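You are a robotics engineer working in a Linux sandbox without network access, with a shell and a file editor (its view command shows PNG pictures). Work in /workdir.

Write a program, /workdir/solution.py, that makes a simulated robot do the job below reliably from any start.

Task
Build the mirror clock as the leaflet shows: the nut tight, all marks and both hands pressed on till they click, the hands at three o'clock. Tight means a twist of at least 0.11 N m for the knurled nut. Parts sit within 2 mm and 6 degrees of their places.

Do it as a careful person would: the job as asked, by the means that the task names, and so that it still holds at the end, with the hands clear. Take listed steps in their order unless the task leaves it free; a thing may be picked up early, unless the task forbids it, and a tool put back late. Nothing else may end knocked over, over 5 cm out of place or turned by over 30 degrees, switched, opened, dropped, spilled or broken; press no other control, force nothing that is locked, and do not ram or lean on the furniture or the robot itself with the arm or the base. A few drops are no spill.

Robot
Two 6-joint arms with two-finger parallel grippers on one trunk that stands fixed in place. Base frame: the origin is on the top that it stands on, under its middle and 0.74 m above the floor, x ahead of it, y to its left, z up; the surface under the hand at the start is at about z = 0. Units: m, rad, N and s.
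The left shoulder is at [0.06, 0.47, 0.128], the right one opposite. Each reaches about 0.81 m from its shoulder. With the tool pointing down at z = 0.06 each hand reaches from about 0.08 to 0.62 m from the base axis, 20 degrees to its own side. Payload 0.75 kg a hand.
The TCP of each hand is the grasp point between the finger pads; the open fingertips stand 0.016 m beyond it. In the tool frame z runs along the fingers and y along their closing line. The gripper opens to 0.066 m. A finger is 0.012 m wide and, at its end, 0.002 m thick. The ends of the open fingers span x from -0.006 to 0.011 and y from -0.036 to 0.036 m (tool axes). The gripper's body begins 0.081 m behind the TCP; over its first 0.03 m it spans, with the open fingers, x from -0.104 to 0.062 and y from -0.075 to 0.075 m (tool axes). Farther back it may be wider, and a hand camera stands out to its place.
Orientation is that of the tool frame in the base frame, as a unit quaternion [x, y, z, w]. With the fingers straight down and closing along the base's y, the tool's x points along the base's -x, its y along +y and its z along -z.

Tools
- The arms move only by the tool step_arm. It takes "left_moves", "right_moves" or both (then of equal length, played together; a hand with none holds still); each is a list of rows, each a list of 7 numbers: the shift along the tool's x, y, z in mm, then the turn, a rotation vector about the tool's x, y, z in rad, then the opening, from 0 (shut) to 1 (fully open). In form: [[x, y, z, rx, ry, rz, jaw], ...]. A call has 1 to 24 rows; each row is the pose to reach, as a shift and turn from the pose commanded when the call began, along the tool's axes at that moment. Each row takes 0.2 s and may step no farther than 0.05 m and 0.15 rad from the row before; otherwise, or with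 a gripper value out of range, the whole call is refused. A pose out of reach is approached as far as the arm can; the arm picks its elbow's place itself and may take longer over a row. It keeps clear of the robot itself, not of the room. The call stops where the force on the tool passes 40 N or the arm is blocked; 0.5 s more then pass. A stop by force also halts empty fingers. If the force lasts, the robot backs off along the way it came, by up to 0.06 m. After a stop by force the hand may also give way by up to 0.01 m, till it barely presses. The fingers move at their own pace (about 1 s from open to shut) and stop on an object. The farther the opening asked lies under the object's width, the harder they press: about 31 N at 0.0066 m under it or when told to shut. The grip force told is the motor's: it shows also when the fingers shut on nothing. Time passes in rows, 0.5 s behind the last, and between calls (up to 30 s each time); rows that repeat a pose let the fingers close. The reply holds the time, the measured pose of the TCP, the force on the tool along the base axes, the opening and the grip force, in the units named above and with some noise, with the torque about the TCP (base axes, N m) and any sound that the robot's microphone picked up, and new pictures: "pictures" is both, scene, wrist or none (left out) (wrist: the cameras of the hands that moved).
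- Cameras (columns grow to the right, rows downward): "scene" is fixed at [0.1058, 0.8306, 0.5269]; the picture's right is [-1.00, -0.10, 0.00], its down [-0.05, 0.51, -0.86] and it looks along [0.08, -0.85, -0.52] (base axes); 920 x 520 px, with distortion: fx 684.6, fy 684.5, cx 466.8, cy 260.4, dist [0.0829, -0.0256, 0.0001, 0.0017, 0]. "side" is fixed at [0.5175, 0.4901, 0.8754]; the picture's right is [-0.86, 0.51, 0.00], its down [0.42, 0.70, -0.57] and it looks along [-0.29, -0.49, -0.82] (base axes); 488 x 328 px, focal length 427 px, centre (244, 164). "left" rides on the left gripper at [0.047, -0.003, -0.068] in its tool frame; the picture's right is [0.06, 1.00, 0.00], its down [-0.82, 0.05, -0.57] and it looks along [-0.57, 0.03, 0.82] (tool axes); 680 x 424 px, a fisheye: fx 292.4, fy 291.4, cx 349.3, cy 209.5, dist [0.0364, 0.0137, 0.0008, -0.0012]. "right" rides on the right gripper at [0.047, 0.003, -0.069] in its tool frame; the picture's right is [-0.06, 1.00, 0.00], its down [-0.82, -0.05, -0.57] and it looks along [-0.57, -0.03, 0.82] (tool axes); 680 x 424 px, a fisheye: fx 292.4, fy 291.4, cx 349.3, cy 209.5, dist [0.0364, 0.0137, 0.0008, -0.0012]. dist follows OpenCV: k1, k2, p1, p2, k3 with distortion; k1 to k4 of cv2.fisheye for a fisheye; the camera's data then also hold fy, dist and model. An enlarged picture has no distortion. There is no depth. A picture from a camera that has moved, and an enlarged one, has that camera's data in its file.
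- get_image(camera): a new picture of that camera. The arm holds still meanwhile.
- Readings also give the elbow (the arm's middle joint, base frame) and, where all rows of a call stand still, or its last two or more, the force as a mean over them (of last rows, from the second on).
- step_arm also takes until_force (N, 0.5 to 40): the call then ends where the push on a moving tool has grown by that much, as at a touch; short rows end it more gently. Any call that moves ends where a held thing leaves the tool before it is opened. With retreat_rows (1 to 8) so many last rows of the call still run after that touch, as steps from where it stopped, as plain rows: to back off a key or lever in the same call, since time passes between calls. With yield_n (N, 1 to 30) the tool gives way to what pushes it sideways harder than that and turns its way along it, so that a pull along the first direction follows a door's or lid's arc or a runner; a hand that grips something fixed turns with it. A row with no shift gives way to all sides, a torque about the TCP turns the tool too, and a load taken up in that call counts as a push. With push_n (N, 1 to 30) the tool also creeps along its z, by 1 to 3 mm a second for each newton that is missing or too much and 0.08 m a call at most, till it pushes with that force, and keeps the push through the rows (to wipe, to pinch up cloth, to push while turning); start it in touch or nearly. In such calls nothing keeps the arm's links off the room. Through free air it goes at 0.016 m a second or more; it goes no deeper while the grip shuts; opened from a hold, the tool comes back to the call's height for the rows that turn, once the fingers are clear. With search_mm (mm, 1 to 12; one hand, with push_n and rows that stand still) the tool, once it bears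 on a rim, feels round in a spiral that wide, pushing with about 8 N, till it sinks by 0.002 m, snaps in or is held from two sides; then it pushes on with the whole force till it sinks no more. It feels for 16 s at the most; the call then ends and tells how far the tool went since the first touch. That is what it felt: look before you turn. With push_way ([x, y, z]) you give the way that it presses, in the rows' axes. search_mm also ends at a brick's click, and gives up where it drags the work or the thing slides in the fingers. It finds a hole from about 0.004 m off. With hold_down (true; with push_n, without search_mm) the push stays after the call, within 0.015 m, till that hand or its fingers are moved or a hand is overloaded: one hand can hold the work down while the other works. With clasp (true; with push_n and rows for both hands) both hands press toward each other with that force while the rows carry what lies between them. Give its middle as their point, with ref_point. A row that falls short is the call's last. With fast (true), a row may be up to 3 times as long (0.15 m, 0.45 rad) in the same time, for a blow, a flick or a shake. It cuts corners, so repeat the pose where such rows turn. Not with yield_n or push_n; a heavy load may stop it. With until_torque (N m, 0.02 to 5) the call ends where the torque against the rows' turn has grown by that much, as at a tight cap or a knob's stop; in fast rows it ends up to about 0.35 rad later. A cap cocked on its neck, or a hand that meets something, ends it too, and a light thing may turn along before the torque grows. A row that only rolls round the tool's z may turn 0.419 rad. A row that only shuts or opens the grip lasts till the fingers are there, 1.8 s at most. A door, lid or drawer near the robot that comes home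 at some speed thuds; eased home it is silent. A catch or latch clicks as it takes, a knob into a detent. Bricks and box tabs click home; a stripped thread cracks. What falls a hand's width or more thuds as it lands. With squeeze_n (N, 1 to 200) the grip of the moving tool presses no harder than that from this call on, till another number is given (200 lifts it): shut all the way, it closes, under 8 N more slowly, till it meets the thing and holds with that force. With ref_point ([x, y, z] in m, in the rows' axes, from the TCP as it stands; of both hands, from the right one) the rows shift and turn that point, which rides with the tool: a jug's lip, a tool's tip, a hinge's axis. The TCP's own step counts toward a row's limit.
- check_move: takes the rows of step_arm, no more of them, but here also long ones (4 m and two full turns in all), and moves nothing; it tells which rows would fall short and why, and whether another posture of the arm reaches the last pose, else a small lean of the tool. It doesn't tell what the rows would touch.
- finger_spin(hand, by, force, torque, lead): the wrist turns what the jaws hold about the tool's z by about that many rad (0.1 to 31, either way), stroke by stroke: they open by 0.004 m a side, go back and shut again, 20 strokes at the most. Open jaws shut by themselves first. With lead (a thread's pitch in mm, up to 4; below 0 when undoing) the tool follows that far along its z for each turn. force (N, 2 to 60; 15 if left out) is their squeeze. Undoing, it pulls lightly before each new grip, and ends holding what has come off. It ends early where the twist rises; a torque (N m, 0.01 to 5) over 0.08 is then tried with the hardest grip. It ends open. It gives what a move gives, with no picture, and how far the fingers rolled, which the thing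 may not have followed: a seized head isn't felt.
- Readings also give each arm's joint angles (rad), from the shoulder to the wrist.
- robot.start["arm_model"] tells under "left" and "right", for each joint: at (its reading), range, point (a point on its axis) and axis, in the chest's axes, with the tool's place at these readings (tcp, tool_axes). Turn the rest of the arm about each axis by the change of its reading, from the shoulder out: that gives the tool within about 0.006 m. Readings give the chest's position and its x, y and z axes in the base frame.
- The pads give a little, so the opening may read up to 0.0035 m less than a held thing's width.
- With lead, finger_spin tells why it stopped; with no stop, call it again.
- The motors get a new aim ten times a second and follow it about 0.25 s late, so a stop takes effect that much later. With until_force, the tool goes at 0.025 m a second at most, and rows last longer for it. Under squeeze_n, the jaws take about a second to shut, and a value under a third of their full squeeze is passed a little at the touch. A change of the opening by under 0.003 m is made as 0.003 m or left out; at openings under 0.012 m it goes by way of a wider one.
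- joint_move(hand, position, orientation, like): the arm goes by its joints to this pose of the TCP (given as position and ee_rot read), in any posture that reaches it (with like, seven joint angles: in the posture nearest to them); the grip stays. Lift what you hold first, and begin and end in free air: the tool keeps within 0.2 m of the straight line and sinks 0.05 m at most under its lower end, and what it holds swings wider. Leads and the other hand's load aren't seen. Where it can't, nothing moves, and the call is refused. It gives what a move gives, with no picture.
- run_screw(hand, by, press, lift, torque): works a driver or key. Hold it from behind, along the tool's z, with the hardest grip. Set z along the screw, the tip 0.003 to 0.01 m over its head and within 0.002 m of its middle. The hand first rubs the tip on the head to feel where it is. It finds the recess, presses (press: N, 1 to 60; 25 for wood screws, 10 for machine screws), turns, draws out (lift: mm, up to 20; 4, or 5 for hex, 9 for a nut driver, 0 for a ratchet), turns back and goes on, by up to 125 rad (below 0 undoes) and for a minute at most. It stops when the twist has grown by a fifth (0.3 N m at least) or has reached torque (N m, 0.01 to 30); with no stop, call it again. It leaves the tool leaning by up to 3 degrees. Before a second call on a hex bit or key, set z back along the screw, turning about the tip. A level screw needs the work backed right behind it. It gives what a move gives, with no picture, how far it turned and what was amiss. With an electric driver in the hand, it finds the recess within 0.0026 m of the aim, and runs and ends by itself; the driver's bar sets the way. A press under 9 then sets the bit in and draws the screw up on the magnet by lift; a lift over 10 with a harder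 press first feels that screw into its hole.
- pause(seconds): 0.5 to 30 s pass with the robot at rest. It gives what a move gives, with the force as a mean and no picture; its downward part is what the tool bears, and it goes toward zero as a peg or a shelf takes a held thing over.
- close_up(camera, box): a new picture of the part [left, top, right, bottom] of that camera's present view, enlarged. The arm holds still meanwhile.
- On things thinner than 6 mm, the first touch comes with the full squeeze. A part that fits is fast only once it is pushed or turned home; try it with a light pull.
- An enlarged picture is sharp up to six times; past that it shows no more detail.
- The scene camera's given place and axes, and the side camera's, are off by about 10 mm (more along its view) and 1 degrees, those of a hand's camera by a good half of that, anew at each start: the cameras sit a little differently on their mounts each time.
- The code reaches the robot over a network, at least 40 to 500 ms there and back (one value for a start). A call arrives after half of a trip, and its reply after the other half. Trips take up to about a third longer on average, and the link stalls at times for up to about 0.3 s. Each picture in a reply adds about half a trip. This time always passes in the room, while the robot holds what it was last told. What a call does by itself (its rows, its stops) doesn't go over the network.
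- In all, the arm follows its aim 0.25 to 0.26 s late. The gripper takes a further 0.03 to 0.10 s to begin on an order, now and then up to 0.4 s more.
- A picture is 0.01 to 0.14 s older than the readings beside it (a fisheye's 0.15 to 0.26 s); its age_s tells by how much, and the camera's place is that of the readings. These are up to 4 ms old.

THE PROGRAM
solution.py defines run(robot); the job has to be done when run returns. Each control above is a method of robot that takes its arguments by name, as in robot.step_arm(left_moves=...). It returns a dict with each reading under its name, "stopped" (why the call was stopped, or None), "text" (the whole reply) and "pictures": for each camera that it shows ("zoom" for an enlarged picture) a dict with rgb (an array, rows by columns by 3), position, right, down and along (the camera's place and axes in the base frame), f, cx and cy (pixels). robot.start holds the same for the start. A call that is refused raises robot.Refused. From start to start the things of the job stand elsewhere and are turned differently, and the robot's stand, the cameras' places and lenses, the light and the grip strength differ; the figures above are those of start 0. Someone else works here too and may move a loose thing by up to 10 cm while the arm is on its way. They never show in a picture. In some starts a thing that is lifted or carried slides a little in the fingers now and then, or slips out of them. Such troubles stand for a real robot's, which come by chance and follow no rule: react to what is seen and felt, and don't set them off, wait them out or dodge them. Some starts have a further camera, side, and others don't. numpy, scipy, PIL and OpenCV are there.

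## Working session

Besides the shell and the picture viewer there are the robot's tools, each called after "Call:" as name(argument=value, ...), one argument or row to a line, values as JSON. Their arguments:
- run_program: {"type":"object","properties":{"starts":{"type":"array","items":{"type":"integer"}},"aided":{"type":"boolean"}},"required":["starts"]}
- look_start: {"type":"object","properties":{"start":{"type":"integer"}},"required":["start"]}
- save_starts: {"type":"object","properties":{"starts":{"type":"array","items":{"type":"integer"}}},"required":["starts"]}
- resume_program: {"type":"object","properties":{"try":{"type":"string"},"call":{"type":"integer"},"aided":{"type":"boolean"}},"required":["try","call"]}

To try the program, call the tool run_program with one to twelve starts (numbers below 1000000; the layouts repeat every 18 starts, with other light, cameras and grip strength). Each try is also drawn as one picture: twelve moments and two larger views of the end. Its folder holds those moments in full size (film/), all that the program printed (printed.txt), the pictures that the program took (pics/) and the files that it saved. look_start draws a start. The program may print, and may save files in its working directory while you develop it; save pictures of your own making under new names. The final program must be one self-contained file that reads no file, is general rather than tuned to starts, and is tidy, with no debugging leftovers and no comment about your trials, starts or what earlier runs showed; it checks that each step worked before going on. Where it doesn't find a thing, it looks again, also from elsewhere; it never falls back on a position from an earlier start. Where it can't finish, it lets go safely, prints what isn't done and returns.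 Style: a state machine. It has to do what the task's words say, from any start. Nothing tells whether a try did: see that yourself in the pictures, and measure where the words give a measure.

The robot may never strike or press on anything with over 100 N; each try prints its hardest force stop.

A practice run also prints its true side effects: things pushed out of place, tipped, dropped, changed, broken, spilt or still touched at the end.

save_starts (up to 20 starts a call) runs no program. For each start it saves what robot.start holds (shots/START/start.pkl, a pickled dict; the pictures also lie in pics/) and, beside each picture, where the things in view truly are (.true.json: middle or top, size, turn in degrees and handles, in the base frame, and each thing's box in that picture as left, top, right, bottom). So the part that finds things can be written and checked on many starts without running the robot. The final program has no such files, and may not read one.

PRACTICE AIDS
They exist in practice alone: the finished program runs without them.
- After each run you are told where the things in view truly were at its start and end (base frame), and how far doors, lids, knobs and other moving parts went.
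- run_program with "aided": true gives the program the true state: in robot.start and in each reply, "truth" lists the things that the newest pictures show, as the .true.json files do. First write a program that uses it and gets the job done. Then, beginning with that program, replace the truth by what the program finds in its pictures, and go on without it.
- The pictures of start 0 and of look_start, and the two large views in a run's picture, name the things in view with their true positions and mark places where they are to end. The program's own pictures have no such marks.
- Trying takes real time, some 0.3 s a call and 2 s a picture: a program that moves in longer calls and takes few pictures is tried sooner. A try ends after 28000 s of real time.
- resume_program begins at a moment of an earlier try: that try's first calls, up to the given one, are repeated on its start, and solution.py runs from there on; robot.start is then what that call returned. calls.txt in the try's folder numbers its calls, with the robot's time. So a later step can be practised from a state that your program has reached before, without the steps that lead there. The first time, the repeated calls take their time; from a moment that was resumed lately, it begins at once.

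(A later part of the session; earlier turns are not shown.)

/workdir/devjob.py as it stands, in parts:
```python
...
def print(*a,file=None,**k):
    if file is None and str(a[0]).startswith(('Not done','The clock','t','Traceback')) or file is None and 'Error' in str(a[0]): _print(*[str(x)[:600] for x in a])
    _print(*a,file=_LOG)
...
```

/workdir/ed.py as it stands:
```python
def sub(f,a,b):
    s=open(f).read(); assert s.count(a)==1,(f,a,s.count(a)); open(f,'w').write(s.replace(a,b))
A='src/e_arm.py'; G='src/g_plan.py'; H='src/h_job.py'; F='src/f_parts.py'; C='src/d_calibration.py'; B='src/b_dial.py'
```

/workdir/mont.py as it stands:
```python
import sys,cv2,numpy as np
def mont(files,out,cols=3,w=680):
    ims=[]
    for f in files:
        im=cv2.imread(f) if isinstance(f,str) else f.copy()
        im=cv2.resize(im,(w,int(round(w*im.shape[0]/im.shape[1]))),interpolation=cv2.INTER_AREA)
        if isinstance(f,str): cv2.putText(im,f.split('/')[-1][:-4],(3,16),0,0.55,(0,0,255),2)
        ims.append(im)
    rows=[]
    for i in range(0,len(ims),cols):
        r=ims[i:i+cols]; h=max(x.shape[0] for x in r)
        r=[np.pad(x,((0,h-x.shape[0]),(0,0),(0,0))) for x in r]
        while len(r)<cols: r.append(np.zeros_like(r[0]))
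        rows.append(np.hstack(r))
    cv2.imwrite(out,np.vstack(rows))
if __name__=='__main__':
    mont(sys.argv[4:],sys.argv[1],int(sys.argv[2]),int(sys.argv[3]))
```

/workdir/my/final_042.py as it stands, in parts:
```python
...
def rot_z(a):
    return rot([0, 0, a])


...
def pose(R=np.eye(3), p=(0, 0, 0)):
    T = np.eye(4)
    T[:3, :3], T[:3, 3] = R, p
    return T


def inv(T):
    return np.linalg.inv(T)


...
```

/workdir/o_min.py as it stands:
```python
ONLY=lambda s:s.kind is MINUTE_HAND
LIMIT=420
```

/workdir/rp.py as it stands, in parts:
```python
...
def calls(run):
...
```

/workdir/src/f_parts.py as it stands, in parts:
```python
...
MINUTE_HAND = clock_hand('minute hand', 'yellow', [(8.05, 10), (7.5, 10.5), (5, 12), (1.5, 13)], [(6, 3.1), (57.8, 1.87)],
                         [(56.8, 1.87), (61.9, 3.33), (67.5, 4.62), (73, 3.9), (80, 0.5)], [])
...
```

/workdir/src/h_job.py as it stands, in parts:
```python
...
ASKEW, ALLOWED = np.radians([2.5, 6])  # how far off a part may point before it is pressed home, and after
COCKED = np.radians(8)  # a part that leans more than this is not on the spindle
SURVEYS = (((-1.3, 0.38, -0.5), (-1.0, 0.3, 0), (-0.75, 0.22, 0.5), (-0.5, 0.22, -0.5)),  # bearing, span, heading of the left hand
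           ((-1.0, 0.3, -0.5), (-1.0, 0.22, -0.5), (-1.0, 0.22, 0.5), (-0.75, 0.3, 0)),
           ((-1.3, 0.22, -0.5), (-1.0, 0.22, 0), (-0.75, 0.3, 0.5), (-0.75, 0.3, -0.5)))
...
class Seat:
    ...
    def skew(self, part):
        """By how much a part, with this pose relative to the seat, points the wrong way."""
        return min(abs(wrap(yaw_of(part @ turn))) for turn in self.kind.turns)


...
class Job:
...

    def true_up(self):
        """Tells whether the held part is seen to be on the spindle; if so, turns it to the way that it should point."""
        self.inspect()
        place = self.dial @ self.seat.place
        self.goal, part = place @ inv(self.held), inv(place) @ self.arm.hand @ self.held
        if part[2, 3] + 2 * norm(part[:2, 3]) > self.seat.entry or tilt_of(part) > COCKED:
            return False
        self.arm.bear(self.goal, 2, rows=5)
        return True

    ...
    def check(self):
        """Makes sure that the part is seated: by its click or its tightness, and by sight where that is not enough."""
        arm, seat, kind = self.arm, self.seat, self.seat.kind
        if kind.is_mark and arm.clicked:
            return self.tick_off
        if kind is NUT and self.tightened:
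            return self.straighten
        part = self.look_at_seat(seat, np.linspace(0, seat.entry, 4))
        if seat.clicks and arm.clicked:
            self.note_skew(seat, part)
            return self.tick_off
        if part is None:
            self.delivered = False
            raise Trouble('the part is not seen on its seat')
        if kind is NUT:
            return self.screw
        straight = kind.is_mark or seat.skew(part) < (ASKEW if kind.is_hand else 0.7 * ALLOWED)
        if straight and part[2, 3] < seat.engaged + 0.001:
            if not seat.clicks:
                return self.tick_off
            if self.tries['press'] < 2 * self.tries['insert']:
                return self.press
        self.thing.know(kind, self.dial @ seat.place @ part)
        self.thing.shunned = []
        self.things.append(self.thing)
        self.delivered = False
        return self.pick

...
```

```bash
cd /workdir; cat > my/pressturn.py <<'EOF'
import glob,re,numpy as np
rows=[]
for f in sorted(glob.glob('runs/0[2-4]*/log.txt')):
    L=[l for l in open(f) if not l.startswith('  [')]
    for i,l in enumerate(L):
        m=re.match(r'== press (\w) minute hand',l)
        if not m: continue
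        pre=[x for x in L[max(0,i-8):i] if x.startswith('seated [')]
        j=i+1; bears=[]
        while j<len(L) and not L[j].startswith('=='):
            b=re.match(r'\s+bear (\d+) off (\[.*\])',L[j])
            if b and int(b[1])>0: bears.append((int(b[1]),eval(b[2])))
            j+=1
        post=[x for x in L[j:j+10] if x.startswith('seated [')]
        seat=[x for x in L[max(0,i-60):i] if x.startswith('seating [')]
        if pre and post and bears:
            y0,y1=(float(re.search(r' y(\S+)',x)[1]) for x in (pre[-1],post[0]))
            t0=float(re.search(r' t(\S+)',pre[-1])[1])
            rows.append((f[5:-8],m[1],y0,y1,t0,bears,seat[-1].strip() if seat else ''))
for r in rows:
    o=np.mean([b[1] for b in r[5]],0)
    print(f"{r[0]:13s} {r[1]} pre {r[2]:5.1f} turn {r[3]-r[2]:5.1f} t0 {r[4]:.1f} F {r[5][-1][0]} off {o[:2].round(1)} rz {r[5][-1][1][5]-r[5][0][1][5]:.0f} {r[6][8:]}")
EOF
python3 my/pressturn.py
```

```text
020_start12   r pre   0.4 turn   2.5 t0 2.0 F 14 off [-0.4 -1. ] rz 2 [194.5, -41.2, 73.3] t0.8 y-4.0
020_start42   r pre  -1.6 turn   3.6 t0 1.7 F 18 off [-0.9 -1. ] rz -2 [311.7, -55.8, 73.4] t2.5 y-1.1
021_start12   r pre   0.8 turn   4.3 t0 1.8 F 18 off [-0.6 -1.8] rz 2 [207.2, -20.9, 71.5] t0.8 y1.2
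021_start15   r pre  -0.9 turn   1.2 t0 2.3 F 14 off [ 0.  -0.9] rz 0 [256.4, -20.5, 74.4] t0.5 y-177.8
021_start4    r pre  -1.1 turn   0.9 t0 2.1 F 18 off [ 0.2 -1.3] rz -4 [308.3, -61.0, 71.5] t0.9 y1.8
021_start42   r pre  -0.7 turn   1.1 t0 1.9 F 14 off [-0.6 -0.1] rz -2 [310.1, -56.6, 74.3] t8.5 y157.3
023_start55   r pre  -0.6 turn   1.4 t0 1.8 F 18 off [ 0.2 -1.1] rz -4 [210.8, -13.8, 73.5] t3.2 y178.6
025_start12   r pre  -0.1 turn  -0.5 t0 2.0 F 7 off [-0.2 -1.2] rz -2 [207.9, -10.7, 73.2] t0.6 y-0.7
025_start12   r pre  -0.8 turn  -1.6 t0 2.0 F 7 off [ 0.  -2.1] rz 2 [207.9, -10.7, 73.2] t0.6 y-0.7
025_start12   r pre  -0.6 turn  -0.2 t0 2.0 F 7 off [-0.2 -0.2] rz 0 [207.9, -10.7, 73.2] t0.6 y-0.7
025_start12   r pre  -2.4 turn   0.5 t0 1.9 F 7 off [-0.4 -2.5] rz -2 [207.9, -10.7, 73.2] t0.6 y-0.7
025_start12   r pre  -0.8 turn  -2.0 t0 1.9 F 7 off [0.2 0.2] rz 0 [207.9, -10.7, 73.2] t0.6 y-0.7
025_start12   r pre  -1.9 turn  -4.9 t0 2.0 F 7 off [ 0.2 -2. ] rz 0 
025_start12   r pre  -2.8 turn  -3.1 t0 1.9 F 7 off [-0.5 -0.5] rz 2 
025_start12   r pre  -6.8 turn  -1.4 t0 1.9 F 7 off [-0.6 -1.3] rz 4 
025_start42   r pre  -3.2 turn  -6.0 t0 2.1 F 7 off [ 0.2 -0.6] rz 2 [313.7, -56.9, 73.4] t6.8 y153.4
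025_start42   r pre  -7.9 turn  -2.2 t0 2.0 F 7 off [-1.  -0.7] rz 4 [313.7, -56.9, 73.4] t6.8 y153.4
025_start42   r pre  -9.2 turn  -3.8 t0 1.9 F 7 off [ 0.6 -1.8] rz -0 [313.7, -56.9, 73.4] t6.8 y153.4
025_start42   r pre -10.1 turn  -4.7 t0 2.0 F 7 off [-1.7 -1.2] rz -0 [313.7, -56.9, 73.4] t6.8 y153.4
025_start42   r pre -13.0 turn  -4.0 t0 1.9 F 7 off [ 0. -0.] rz 0 [313.7, -56.9, 73.4] t6.8 y153.4
025_start42   r pre -14.8 turn  -7.5 t0 1.9 F 7 off [-0.1 -1.2] rz 0 
025_start42   r pre -17.0 turn  -5.3 t0 2.0 F 7 off [ 0.3 -1.5] rz -2 
025_start42   r pre -22.3 turn  -2.5 t0 1.8 F 7 off [ 0.  -1.2] rz 2 
025_start46   r pre  -1.2 turn  -1.8 t0 2.7 F 7 off [0.6 0.2] rz 0 [257.7, -10.4, 74.0] t1.4 y0.0
025_start46   r pre  -3.9 turn   1.6 t0 2.4 F 7 off [-0.4 -2.3] rz 0 [257.7, -10.4, 74.0] t1.4 y0.0
025_start46   r pre  -3.0 turn  -2.2 t0 2.3 F 7 off [-1.   0.2] rz 0 [257.7, -10.4, 74.0] t1.4 y0.0
025_start46   r pre  -2.3 turn  -4.6 t0 2.5 F 7 off [-0.6 -1.4] rz -2 [257.7, -10.4, 74.0] t1.4 y0.0
025_start46   r pre  -5.2 turn  -2.5 t0 2.3 F 7 off [-1. -1.] rz 2 [257.7, -10.4, 74.0] t1.4 y0.0
025_start46   r pre  -6.9 turn  -1.8 t0 2.0 F 7 off [-0.7 -1.2] rz -0 
025_start46   r pre  -7.7 turn  -1.9 t0 2.1 F 7 off [-1.  -0.4] rz 0 
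025_start46   r pre  -8.7 turn  -1.6 t0 2.2 F 7 off [-0.4 -0.9] rz 0 
025_start49   r pre  -0.5 turn   0.1 t0 2.7 F 7 off [-0.4 -0.4] rz -0 [307.3, -62.7, 72.6] t0.5 y-0.9
025_start49   r pre  -2.5 turn  -1.5 t0 2.5 F 7 off [-1.7 -2.7] rz 0 [307.3, -62.7, 72.6] t0.5 y-0.9
025_start49   r pre  -0.4 turn  -2.0 t0 2.8 F 7 off [-0.4 -0.6] rz 0 [307.3, -62.7, 72.6] t0.5 y-0.9
025_start55   r pre  -0.6 turn   1.6 t0 1.8 F 7 off [-0.   0.2] rz -2 [212.0, -12.0, 73.7] t0.9 y-0.3
025_start55   r pre  -3.5 turn   1.2 t0 1.8 F 7 off [-0.8 -2. ] rz -2 [212.0, -12.0, 73.7] t0.9 y-0.3
025_start55   r pre   1.0 turn  -4.5 t0 1.9 F 7 off [-0.2 -0.6] rz 0 [212.0, -12.0, 73.7] t0.9 y-0.3
025_start55   r pre  -2.3 turn  -2.8 t0 2.4 F 7 off [-0.4 -1.6] rz 0 [212.0, -12.0, 73.7] t0.9 y-0.3
025_start55   r pre  -3.5 turn  -1.7 t0 2.1 F 7 off [-0.6 -0.2] rz 0 [212.0, -12.0, 73.7] t0.9 y-0.3
025_start55   r pre  -5.1 turn  -3.8 t0 1.8 F 7 off [-0.2 -3.2] rz -4 
025_start55   r pre  -5.2 turn  -8.3 t0 2.1 F 7 off [-0.8 -1. ] rz 0 
025_start55   r pre  -8.9 turn  -7.4 t0 2.1 F 7 off [ 0.1 -2.2] rz 0 
025_start64   r pre   0.8 turn  -1.7 t0 2.4 F 7 off [-0.3 -0.8] rz 0 [254.9, -8.3, 72.2] t1.1 y-1.5
025_start64   r pre   1.0 turn  -0.3 t0 2.6 F 7 off [-1.1 -2. ] rz 0 [254.9, -8.3, 72.2] t1.1 y-1.5
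026_start12   r pre  -0.4 turn   1.9 t0 1.8 F 14 off [-0.5 -2. ] rz 2 [208.1, -13.3, 72.8] t3.8 y-0.0
026_start42   r pre   2.1 turn   1.2 t0 2.7 F 18 off [-0.4 -0.5] rz -0 [310.3, -59.1, 73.4] t2.3 y0.3
026_start46   r pre  -1.5 turn   0.5 t0 2.7 F 14 off [-0.8 -1.8] rz -2 [258.1, -10.3, 74.1] t0.8 y-0.3
027_start49   r pre  -2.0 turn   0.2 t0 2.4 F 9 off [-0.4 -2.2] rz 0 [309.2, -63.8, 70.9] t1.4 y0.1
027_start50   r pre  -1.6 turn   2.9 t0 2.4 F 22 off [-1.1 -1.8] rz -3 [313.1, 38.8, 72.1] t10.8 y0.6
027_start55   r pre  -1.6 turn   2.5 t0 1.9 F 18 off [-0.7 -0.7] rz 2 [212.9, -11.5, 73.2] t0.9 y-0.2
027_start58   r pre  -0.2 turn  -1.3 t0 2.6 F 9 off [-0.1 -1.4] rz -2 [308.7, -56.0, 73.5] t2.0 y-0.1
028_start61   r pre  -1.7 turn   2.3 t0 2.9 F 14 off [-0.6 -0.6] rz 2 [262.7, -5.7, 72.0] t1.5 y0.2
028_start64   l pre   0.1 turn  -2.1 t0 1.2 F 18 off [-0.   1.6] rz 4 [258.0, -8.7, 72.7] t5.3 y-2.5
028_start65   r pre   1.6 turn   0.9 t0 2.8 F 18 off [-0.7 -1.2] rz 2 [305.2, -110.9, 71.5] t1.0 y-1.3
028_start66   r pre  -2.3 turn   1.7 t0 1.8 F 14 off [-0.2 -3. ] rz 0 [206.6, -11.4, 69.8] t0.7 y2.0
028_start67   r pre  -1.5 turn   1.1 t0 1.9 F 9 off [-1.3 -1.4] rz 2 [307.4, -72.3, 72.3] t0.9 y-2.4
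038_start72   r pre  -1.2 turn   1.8 t0 2.7 F 18 off [ 0.2 -0.8] rz 2 [301.9, -11.6, 72.7] t1.2 y0.0
038_start73   r pre  -1.3 turn   6.2 t0 2.0 F 22 off [ 0.9 -0.9] rz -0 [211.6, -15.5, 71.0] t4.6 y-0.9
038_start74   r pre  -1.5 turn   1.0 t0 3.0 F 28 off [-0.9 -1.1] rz 2 [266.0, -12.4, 70.9] t1.0 y1.7
038_start74   r pre  -0.5 turn   0.2 t0 2.4 F 4 off [-1.7 -2.8] rz 0 [266.0, -12.4, 70.9] t1.0 y1.7
038_start75   r pre  -2.2 turn  -2.0 t0 2.2 F 28 off [-0.7 -0.8] rz 9 [258.1, -11.7, 71.5] t1.1 y0.5
038_start76   r pre  -2.5 turn   3.3 t0 2.3 F 28 off [-0.9 -0.4] rz -2 [308.5, -62.7, 73.0] t4.9 y0.9
038_start76   r pre   0.8 turn  22.3 t0 1.9 F 4 off [-5.4 -0.7] rz 0 [308.5, -62.7, 73.0] t4.9 y0.9
038_start77   r pre   0.5 turn  -6.4 t0 2.9 F 25 off [-2.6 -1. ] rz -13 [309.5, 40.1, 72.9] t17.8 y-5.0
038_start79   r pre   0.0 turn   2.3 t0 2.4 F 9 off [-0.4 -1.7] rz 0 [258.4, -13.0, 73.4] t3.4 y-1.0
038_start80   r pre  -1.5 turn   1.8 t0 2.6 F 28 off [-2.  -0.4] rz -2 [303.2, 36.3, 72.1] t10.8 y-0.3
038_start81   r pre   0.4 turn   3.3 t0 2.7 F 25 off [-0.4  0.1] rz -13 [309.4, 33.6, 66.6] t18.9 y-17.0
038_start88   r pre  -1.2 turn  -0.8 t0 3.3 F 18 off [-1.1 -1.1] rz 2 [257.0, -12.8, 73.2] t0.9 y-1.2
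039_start114  r pre  -1.8 turn   2.0 t0 2.2 F 22 off [ 0.4 -0.9] rz 2 [311.2, -58.6, 72.1] t4.2 y1.7
039_start132  r pre   0.1 turn   1.3 t0 2.3 F 18 off [ 0.  -0.4] rz -8 [312.7, -59.3, 73.1] t6.6 y178.9
039_start24   r pre  -1.9 turn  23.0 t0 2.2 F 28 off [ 1.4 -0.6] rz -1 [314.3, -57.0, 73.1] t8.2 y178.7
039_start24   r pre  -1.1 turn   0.8 t0 2.5 F 18 off [-0.7 -0.7] rz -2 [313.1, -57.4, 70.8] t0.8 y-0.1
039_start42   r pre  -1.0 turn   0.2 t0 2.4 F 18 off [ 0.4 -0.6] rz -6 [314.5, -59.7, 71.9] t5.9 y155.2
039_start78   r pre  -1.8 turn   1.0 t0 2.1 F 9 off [ 0.2 -0.6] rz -4 [312.1, -59.4, 71.8] t6.2 y1.1
039_start96   r pre  -0.2 turn   0.6 t0 3.3 F 18 off [ 0.5 -0.7] rz 6 [312.2, -61.9, 71.4] t5.8 y-3.7
040_start37   r pre  -1.2 turn   2.9 t0 1.9 F 14 off [-0. -2.] rz -2 [209.5, -15.9, 74.8] t0.9 y-0.2
040_start39   r pre  -1.0 turn   1.7 t0 2.1 F 9 off [-0.8 -1.3] rz -0 [259.4, -12.7, 72.0] t2.8 y0.5
040_start43   r pre   0.2 turn  -0.5 t0 2.7 F 14 off [-0.1 -1.9] rz -0 [256.3, -12.1, 72.8] t0.7 y-2.8
040_start45   l pre  -1.0 turn   0.7 t0 1.3 F 9 off [-0.7  1.3] rz 0 [308.9, 40.6, 69.9] t0.5 y0.4
040_start46   r pre  -1.1 turn   0.4 t0 2.6 F 18 off [-0.7 -2.4] rz -2 [259.2, -10.5, 73.2] t5.6 y0.3
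040_start48   r pre  -1.3 turn   4.7 t0 1.8 F 9 off [-1.  -0.8] rz 0 [207.7, -13.2, 72.9] t10.4 y-1.8
040_start51   r pre   0.8 turn   0.1 t0 2.7 F 9 off [-0.4 -1.2] rz -0 [251.1, -14.7, 74.2] t0.7 y-2.6
040_start53   r pre  -0.3 turn   1.1 t0 2.5 F 9 off [-0.9 -1.6] rz -0 [256.3, -12.2, 71.6] t0.8 y1.3
041_start51   r pre  -0.7 turn   1.2 t0 2.7 F 9 off [ 0.5 -0.4] rz -2 [257.0, -10.8, 72.9] t3.4 y-1.4
041_start55   r pre   1.0 turn   2.1 t0 2.0 F 22 off [1.2 0.5] rz 16 [212.5, -11.8, 73.7] t22.5 y-1.2
041_start58   r pre   1.4 turn   0.7 t0 2.7 F 9 off [-0.4  0.5] rz -0 [308.3, -58.1, 74.5] t15.1 y-0.7
041_start61   r pre   1.1 turn   1.8 t0 2.4 F 18 off [-0.7 -1.2] rz 4 [258.3, -12.1, 71.3] t4.8 y-0.5
041_start62   r pre   0.7 turn   1.3 t0 3.1 F 14 off [-0.9  0.2] rz 2 [305.1, 34.7, 72.0] t11.2 y-1.4
041_start67   r pre   0.6 turn   1.3 t0 2.5 F 9 off [-0.8 -1.6] rz 0 [309.4, -66.9, 71.8] t1.3 y-2.9
```

```bash
cd /workdir; for d in runs/0{16,17,18,19,23,24,29,37,42}_start*; do f=$d/printed.txt; [ -f $d/log.txt ] && f=$d/log.txt; n=$(grep -E "^[a-z].*, [a-z_]+: " $f | sed -E 's/the (left|right) arm was stopped \(stopped in row [0-9]+ \((left|right) hand\): //; s/; the commanded.*//' | cut -c1-70 | paste -s -d'|' | cut -c1-330); e=$(grep -E "^(Not done|The clock)" $f | cut -c1-30); [ -n "$n" ] && echo "${d#runs/} [$e] $n"; done | tail -60
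```

```text
016_start20 [Not done: rosette, nut, hour h] rosette, insert: the held thing left the tool
016_start23 [Not done: yellow mark at 1, ye] yellow mark at 1, carry: the dial is not in sight|yellow mark at 1, carry: the dial is not in sight|yellow mark at 1, carry: the dial is not in sight|yellow mark at 1, carry: the dial is not in sight|yellow mark at 1, carry: the dial is not in sight|yellow mark at 1, carry: the dial is not in sight|yellow mark at 1, carry: the d
016_start24 [The clock is built.] yellow mark at 7, pick: the fingers did not close on the part
016_start26 [The clock is built.] yellow mark at 1, carry: the dial is not in sight
016_start29 [Not done: hour hand, minute ha] yellow mark at 5, pick: the part is out of reach|hour hand, look: the right arm was stopped (out of reach)|hour hand, recover: the right arm was stopped (out of reach)|hour hand, recover: the right arm was stopped (out of reach)|hour hand, recover: the right arm was stopped (out of reach)|hour hand, recover: the right arm was st
016_start31 [Not done: red mark at 12, red ] start, calibrate: the views of the dial are too few or do not agree|start, calibrate: the views of the dial are too few or do not agree|start, calibrate: the views of the dial are too few or do not agree|start, calibrate: the views of the dial are too few or do not agree|start, calibrate: the views of the dial are too few or do 
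016_start32 [The clock is built.] minute hand, carry: the right arm was stopped (out of reach)
016_start34 [The clock is built.] minute hand, insert: the part does not go in
017_start34 [Not done: minute hand] minute hand, insert: the part does not go in
018_start23 [The clock is built.] minute hand, check: the part is not seen on its seat
018_start26 [] minute hand, check: the part is not seen on its seat|minute hand, pick: the fingers did not close on the part
018_start29 [] minute hand, insert: the part does not go in|minute hand, check: the part is not seen on its seat|minute hand, pick: the fingers did not close on the part
018_start30 [] minute hand, check: the part is not seen on its seat|minute hand, pick: the fingers did not close on the part
018_start31 [] minute hand, check: the part is not seen on its seat|minute hand, pick: the fingers did not close on the part
018_start32 [The clock is built.] minute hand, insert: the part does not go in|minute hand, insert: the part does not go in
019_start41 [The clock is built.] red mark at 3, pick: the fingers did not close on the part
019_start44 [The clock is built.] red mark at 9, carry: the part does not come to rest over its seat|red mark at 9, carry: the part does not come to rest over its seat|red mark at 9, carry: the part does not come to rest over its seat
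019_start45 [The clock is built.] red mark at 6, insert: the part does not go in|green mark at 8, pick: the fingers did not close on the part
019_start47 [The clock is built.] yellow mark at 1, pick: the part is out of reach
024_start61 [The clock is built.] yellow mark at 7, pick: the fingers did not close on the part
024_start64 [Not done: the minute hand is f] minute hand, carry: the part does not come to rest over its seat
024_start65 [Not done: yellow mark at 5, gr] yellow mark at 1, pick: the part is out of reach|yellow mark at 5, pick: the part is out of reach|yellow mark at 5, pick: the part is out of reach|yellow mark at 5, pick: the part is out of reach|yellow mark at 5, pick: the part is out of reach|yellow mark at 5, pick: the part is out of reach|yellow mark at 5, pick: the part is 
024_start67 [The clock is built.] minute hand, insert: the part does not go in
024_start69 [The clock is built.] red mark at 12, pick: the fingers did not close on the part
024_start70 [The clock is built.] red mark at 9, pick: the fingers did not close on the part
029_start76 [The clock is built.] nut, pick: the fingers did not close on the part
029_start80 [The clock is built.] yellow mark at 5, carry: the dial is not in sight|yellow mark at 5, carry: the dial is not in sight|minute hand, check: the part is not seen on its seat
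037_start88 [The clock is built.] green mark at 4, pick: the fingers did not close on the part
037_start92 [The clock is built.] green mark at 4, pick: the fingers did not close on the part
042_start112 [The clock is built.] red mark at 9, pick: the fingers did not close on the part|rosette, carry: the held thing left the tool
042_start91 [The clock is built.] rosette, insert: the held thing left the tool|nut, carry: the held thing left the tool
042_start97 [The clock is built.] yellow mark at 5, pick: the fingers did not close on the part
```

```bash
cd /workdir; cat rp.py | head -60; ls runs/042_start91 runs/042_start91/film; python3 - <<'EOF'
import re
for s in (91,112,106):
    L=open(f'runs/042_start{s}/calls.txt').read().splitlines()
    print(s,len(L),[l for l in L if 'joint_move' in l])
    t=[float(l.split()[1]) for l in L]
    print('  long', [(i+1,round(t[i]-t[i-1]),L[i].split()[-1]) for i in range(1,len(t)) if t[i]-t[i-1]>9])
EOF
```

```text
"""replays a run with its own solution.py and dumps camera poses per picture: my/views_RUN.pkl"""
import sys,pickle,os,glob,time,cv2,numpy as np
def calls(run):
    out=[]; f=open(f'/workdir/runs/{run}/calls.pkl','rb')
    pics=sorted((x for x in glob.glob(f'/workdir/runs/{run}/pics/*.png') if not os.path.basename(x).startswith('000_')),key=lambda x:int(os.path.basename(x).split('_')[0]))
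    k=0
    while True:
        try: c=pickle.load(f)
        except EOFError: break
        for n in c[2]['pictures']:
            if c[0]=='start': c[2]['pictures'][n]['file']=f'/workdir/runs/{run}/pics/000_{n}.png'
            else:
                if k<len(pics): c[2]['pictures'][n]['file']=pics[k]
                k+=1
        out.append(c)
    return out
def rgb(r):
    r=dict(r); r['pictures']={k:dict(d,rgb=cv2.imread(d['file'])[:,:,::-1]) for k,d in r['pictures'].items()}; return r
class Done(BaseException): pass
class Robot:
    class Refused(Exception): pass
    def __init__(s,run,upto=10**9): s.C=calls(run); s.start=rgb(s.C[0][2]); s.n=0; s.upto=upto; s.t=0
    def __getattr__(s,name):
        def call(**kw):
            s.n+=1
            if s.n>=len(s.C) or s.n>s.upto: raise Done()
            assert s.C[s.n][0]==name,(s.n,name,s.C[s.n][0])
            s.last=s.C[s.n][2]
            return rgb(s.last)
        return call
def load(run):
    src=open(f'/workdir/runs/{run}/solution.py').read().split('# ---- development wrapper')[0]
    g={}; exec(compile(src,'sol','exec'),g); return g
def replay(run,upto=10**9,hook=None):
    g=load(run); r=Robot(run,upto); job=g['Job'](r); views=[]
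    for name in('photo','zoom'):
        def mk(f,name):
            def w(a,*x):
                p=f(a,*x); d=list(r.last['pictures'].values())[0]
                views.append(dict(n=r.n,side=a.side,file=d['file'],cam=a.camera(p),hand=a.hand,width=a.width,dial=job.dial,zoom=name=='zoom',mount=a.mount,held=job.held,seat=job.seat.name if job.seat else None,done=[s.name for s in job.done],q={b.side:b.q for b in job.arms},hands={b.side:b.hand for b in job.arms}))
                return p
            return w
        setattr(g['Arm'],name,mk(getattr(g['Arm'],name),name))
    if hook: hook(g,job)
    try: job.run()
    except Done: pass
    return g,job,views
if __name__=='__main__':
    for run in sys.argv[1:]:
        t=time.time(); g,job,v=replay(run); pickle.dump(v,open(f'/workdir/my/views_{run}.pkl','wb')); print(run,len(v),time.time()-t)
runs/042_start91:
calls.txt
film
film.png
pics
printed.txt
solution.py

runs/042_start91/film:
00_0s.png
01_50s.png
02_91s.png
03_146s.png
04_205s.png
05_320s.png
06_440s.png
07_638s.png
08_749s.png
09_923s.png
10_1078s.png
11_1292s.png
91 914 ['1 0.9 s joint_move', '4 4.5 s joint_move', '520 709.0 s joint_move', '550 749.0 s joint_move', '734 1043.4 s joint_move']
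  long [(638, 10, 'step_arm'), (681, 9, 'step_arm'), (714, 10, 'step_arm')]
112 895 ['1 0.8 s joint_move', '4 3.9 s joint_move', '557 640.5 s joint_move', '731 879.8 s joint_move']
  long [(711, 10, 'step_arm')]
106 1010 ['1 1.0 s joint_move', '4 4.9 s joint_move', '781 1265.6 s joint_move', '882 1419.0 s joint_move']
  long [(622, 9, 'step_arm'), (667, 10, 'step_arm'), (683, 10, 'step_arm'), (699, 10, 'step_arm'), (728, 10, 'step_arm'), (744, 10, 'step_arm'), (761, 10, 'step_arm')]
```

```bash
cd /workdir; cat > my/around.py <<'EOF'
import sys,glob,os,subprocess
run,a,b=sys.argv[1],int(sys.argv[2]),int(sys.argv[3])
L=open(f'runs/{run}/calls.txt').read().splitlines()
pics=sorted((x for x in glob.glob(f'runs/{run}/pics/*.png') if not os.path.basename(x).startswith('000_')),key=lambda x:int(os.path.basename(x).split('_')[0]))
k=0; sel=[]
for l in L:
    p=l.split()
    if len(p)>3 and p[3] in('get_image','close_up'):
        if a<=int(p[0])<=b: sel.append((int(p[0]),p[1],pics[k]))
        k+=1
print([(n,t,os.path.basename(f)) for n,t,f in sel])
subprocess.run(['python3','mont.py',sys.argv[4],'5','380']+[f for _,_,f in sel])
EOF
python3 my/around.py 042_start91 495 575 /tmp/a.png; python3 my/around.py 042_start112 535 600 /tmp/b.png
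```

```text
[(497, '676.8', '547_left.png'), (498, '677.1', '548_zoom.png'), (501, '683.3', '551_left.png'), (502, '683.7', '552_zoom.png'), (511, '698.1', '561_left.png'), (512, '698.6', '562_zoom.png'), (523, '711.8', '574_left.png'), (524, '712.3', '575_zoom.png'), (528, '723.6', '579_right.png'), (529, '724.0', '580_zoom.png'), (534, '730.2', '585_right.png'), (535, '730.6', '586_zoom.png'), (554, '753.2', '606_right.png'), (558, '758.5', '610_right.png'), (563, '763.9', '615_right.png'), (564, '764.3', '616_zoom.png'), (573, '778.5', '625_right.png'), (574, '779.1', '626_zoom.png')]
[(535, '612.1', '581_left.png'), (536, '612.4', '582_zoom.png'), (547, '625.7', '594_left.png'), (548, '625.8', '595_zoom.png'), (560, '643.0', '607_left.png'), (561, '643.3', '608_zoom.png'), (565, '653.3', '612_right.png'), (566, '653.4', '613_zoom.png'), (569, '657.1', '616_right.png'), (570, '657.2', '617_zoom.png'), (579, '669.8', '627_right.png'), (580, '670.1', '628_zoom.png'), (598, '688.6', '646_right.png'), (599, '688.9', '647_zoom.png')]
```

View /tmp/a.png

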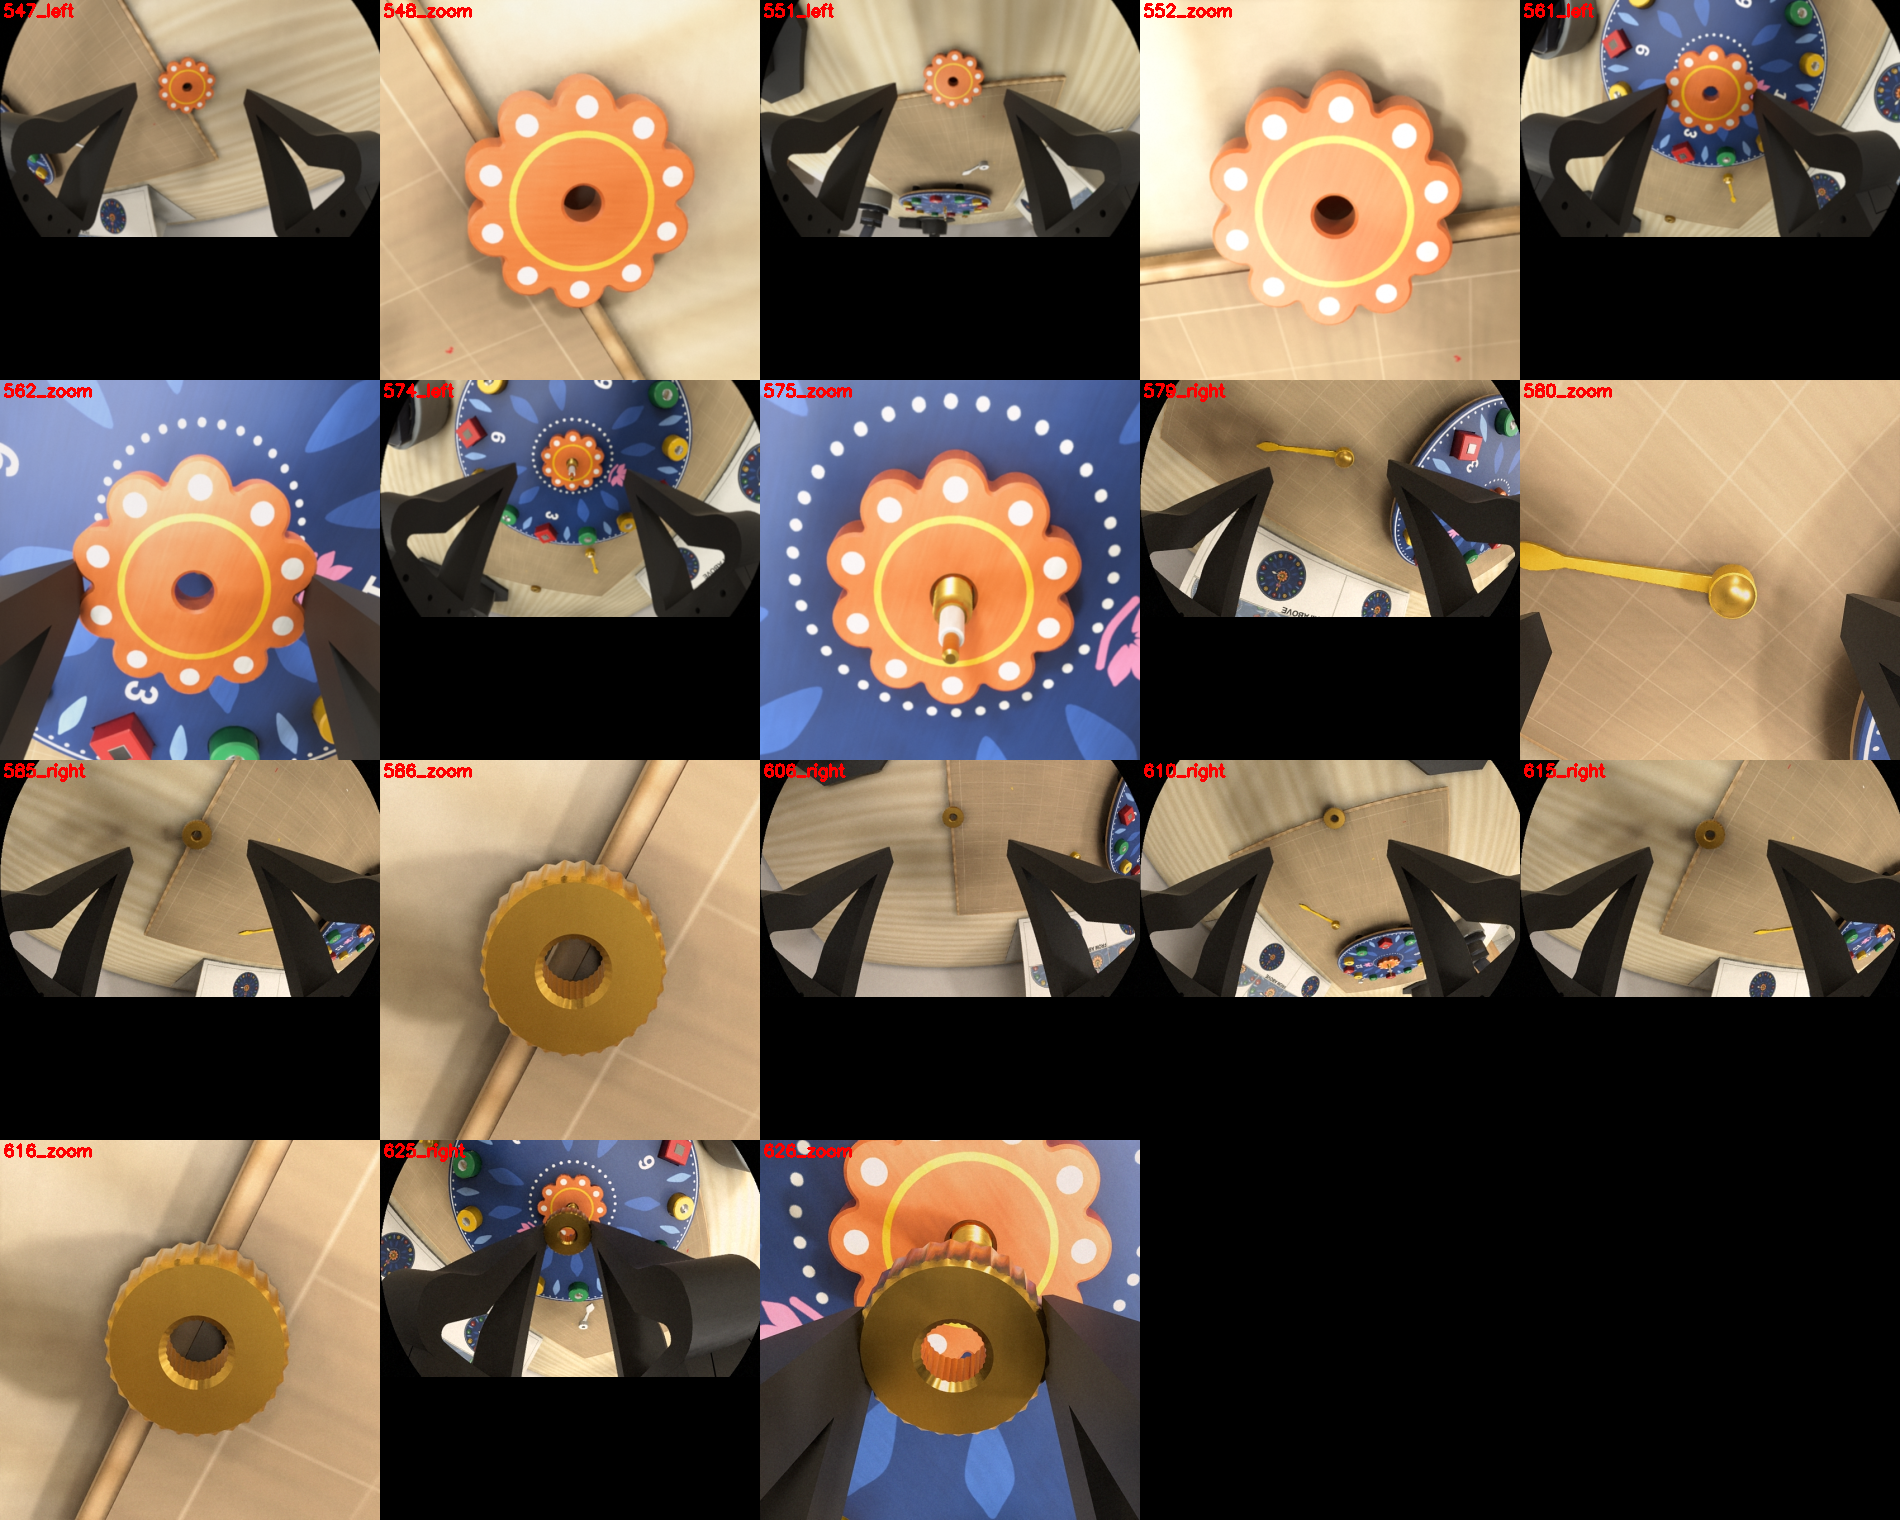

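View /tmp/b.png

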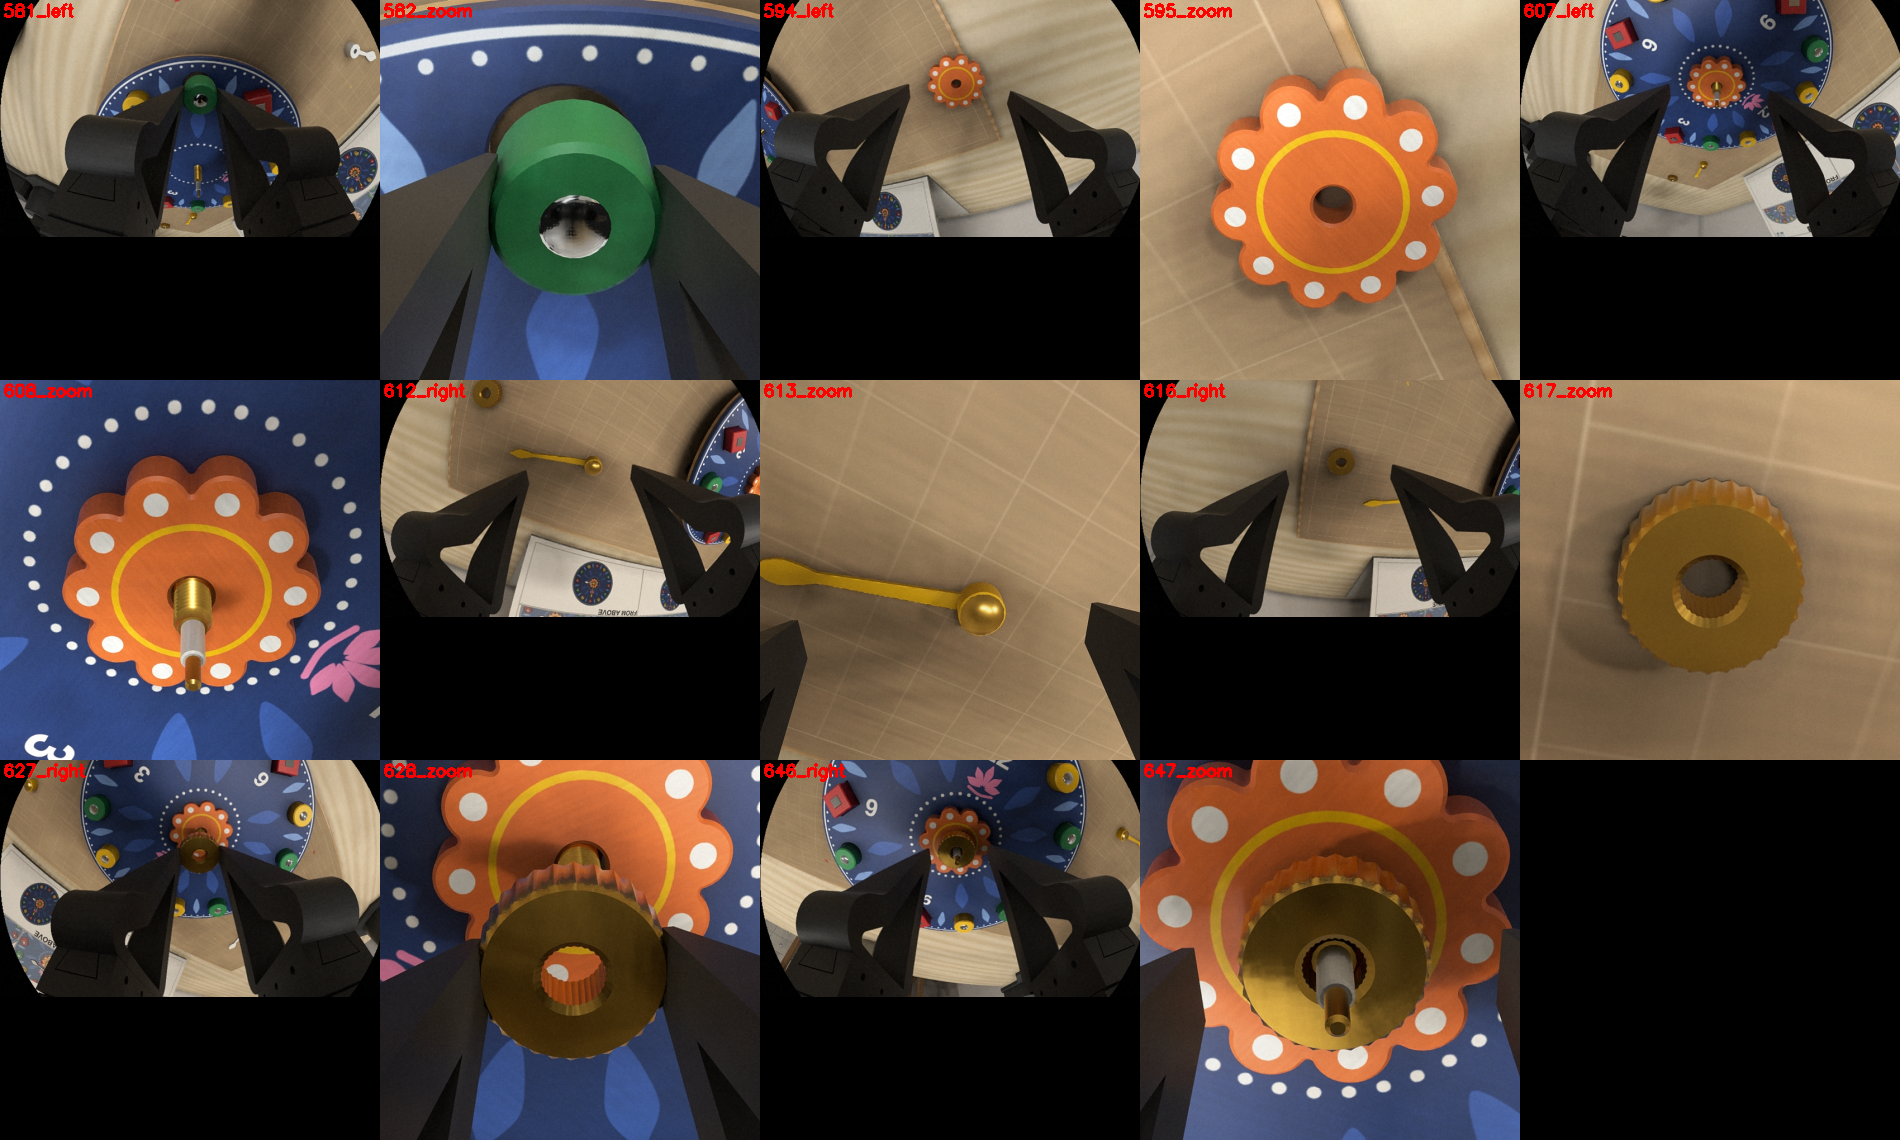

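```bash
cd /workdir; python3 - <<'EOF'
from ed import *
sub(H,"""COCKED = np.radians(8)  # a part that leans more than this is not on the spindle
""","""COCKED = np.radians(8)  # a part that leans more than this is not on the spindle
DRAG = np.radians(1.5)  # fingertips that press the minute hand's dome turn it about that far away from their arm
""")
sub(H,"""    def true_up(self):
""","""    def lead(self):
        \"\"\"The turn by which the part is set off from its seat, to come out true when it is pressed home.\"\"\"
        return pose(rot_z(DRAG * self.arm.sign * (self.seat.kind is MINUTE_HAND)))

    def true_up(self):
""")
sub(H,"""        place = self.dial @ self.seat.place
        self.goal, part = place @ inv(self.held)""","""        place = self.dial @ self.seat.place @ self.lead()
        self.goal, part = place @ inv(self.held)""")
sub(H,"""seat.skew(part) < (ASKEW if""","""seat.skew(inv(self.lead()) @ part) < (ASKEW if""")
EOF
grep -n "lead()" src/h_job.py; grep -n "turns" src/f_parts.py | head; cat bx.sh; ./bx.sh devjob.py o_min.py
```

```text
548:        place = self.dial @ self.seat.place @ self.lead()
713:        straight = kind.is_mark or seat.skew(inv(self.lead()) @ part) < (ASKEW if kind.is_hand else 0.7 * ALLOWED)
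19:def postures(tilts, ways, turns):
24:                     for turn in (np.add(turns, way) if tilt == 90 else turns)])
38:        self.turns = np.array([pose(rot_z(a)) for a in np.arange(0, 6.28, symmetry)])  # those that leave it the same
#!/bin/bash
# experiment build: library + dev wrapper + given files
cd /workdir; cat src/[a-y]_*.py devrobot.py "$@" > solution.py; python3 -m py_compile solution.py
```

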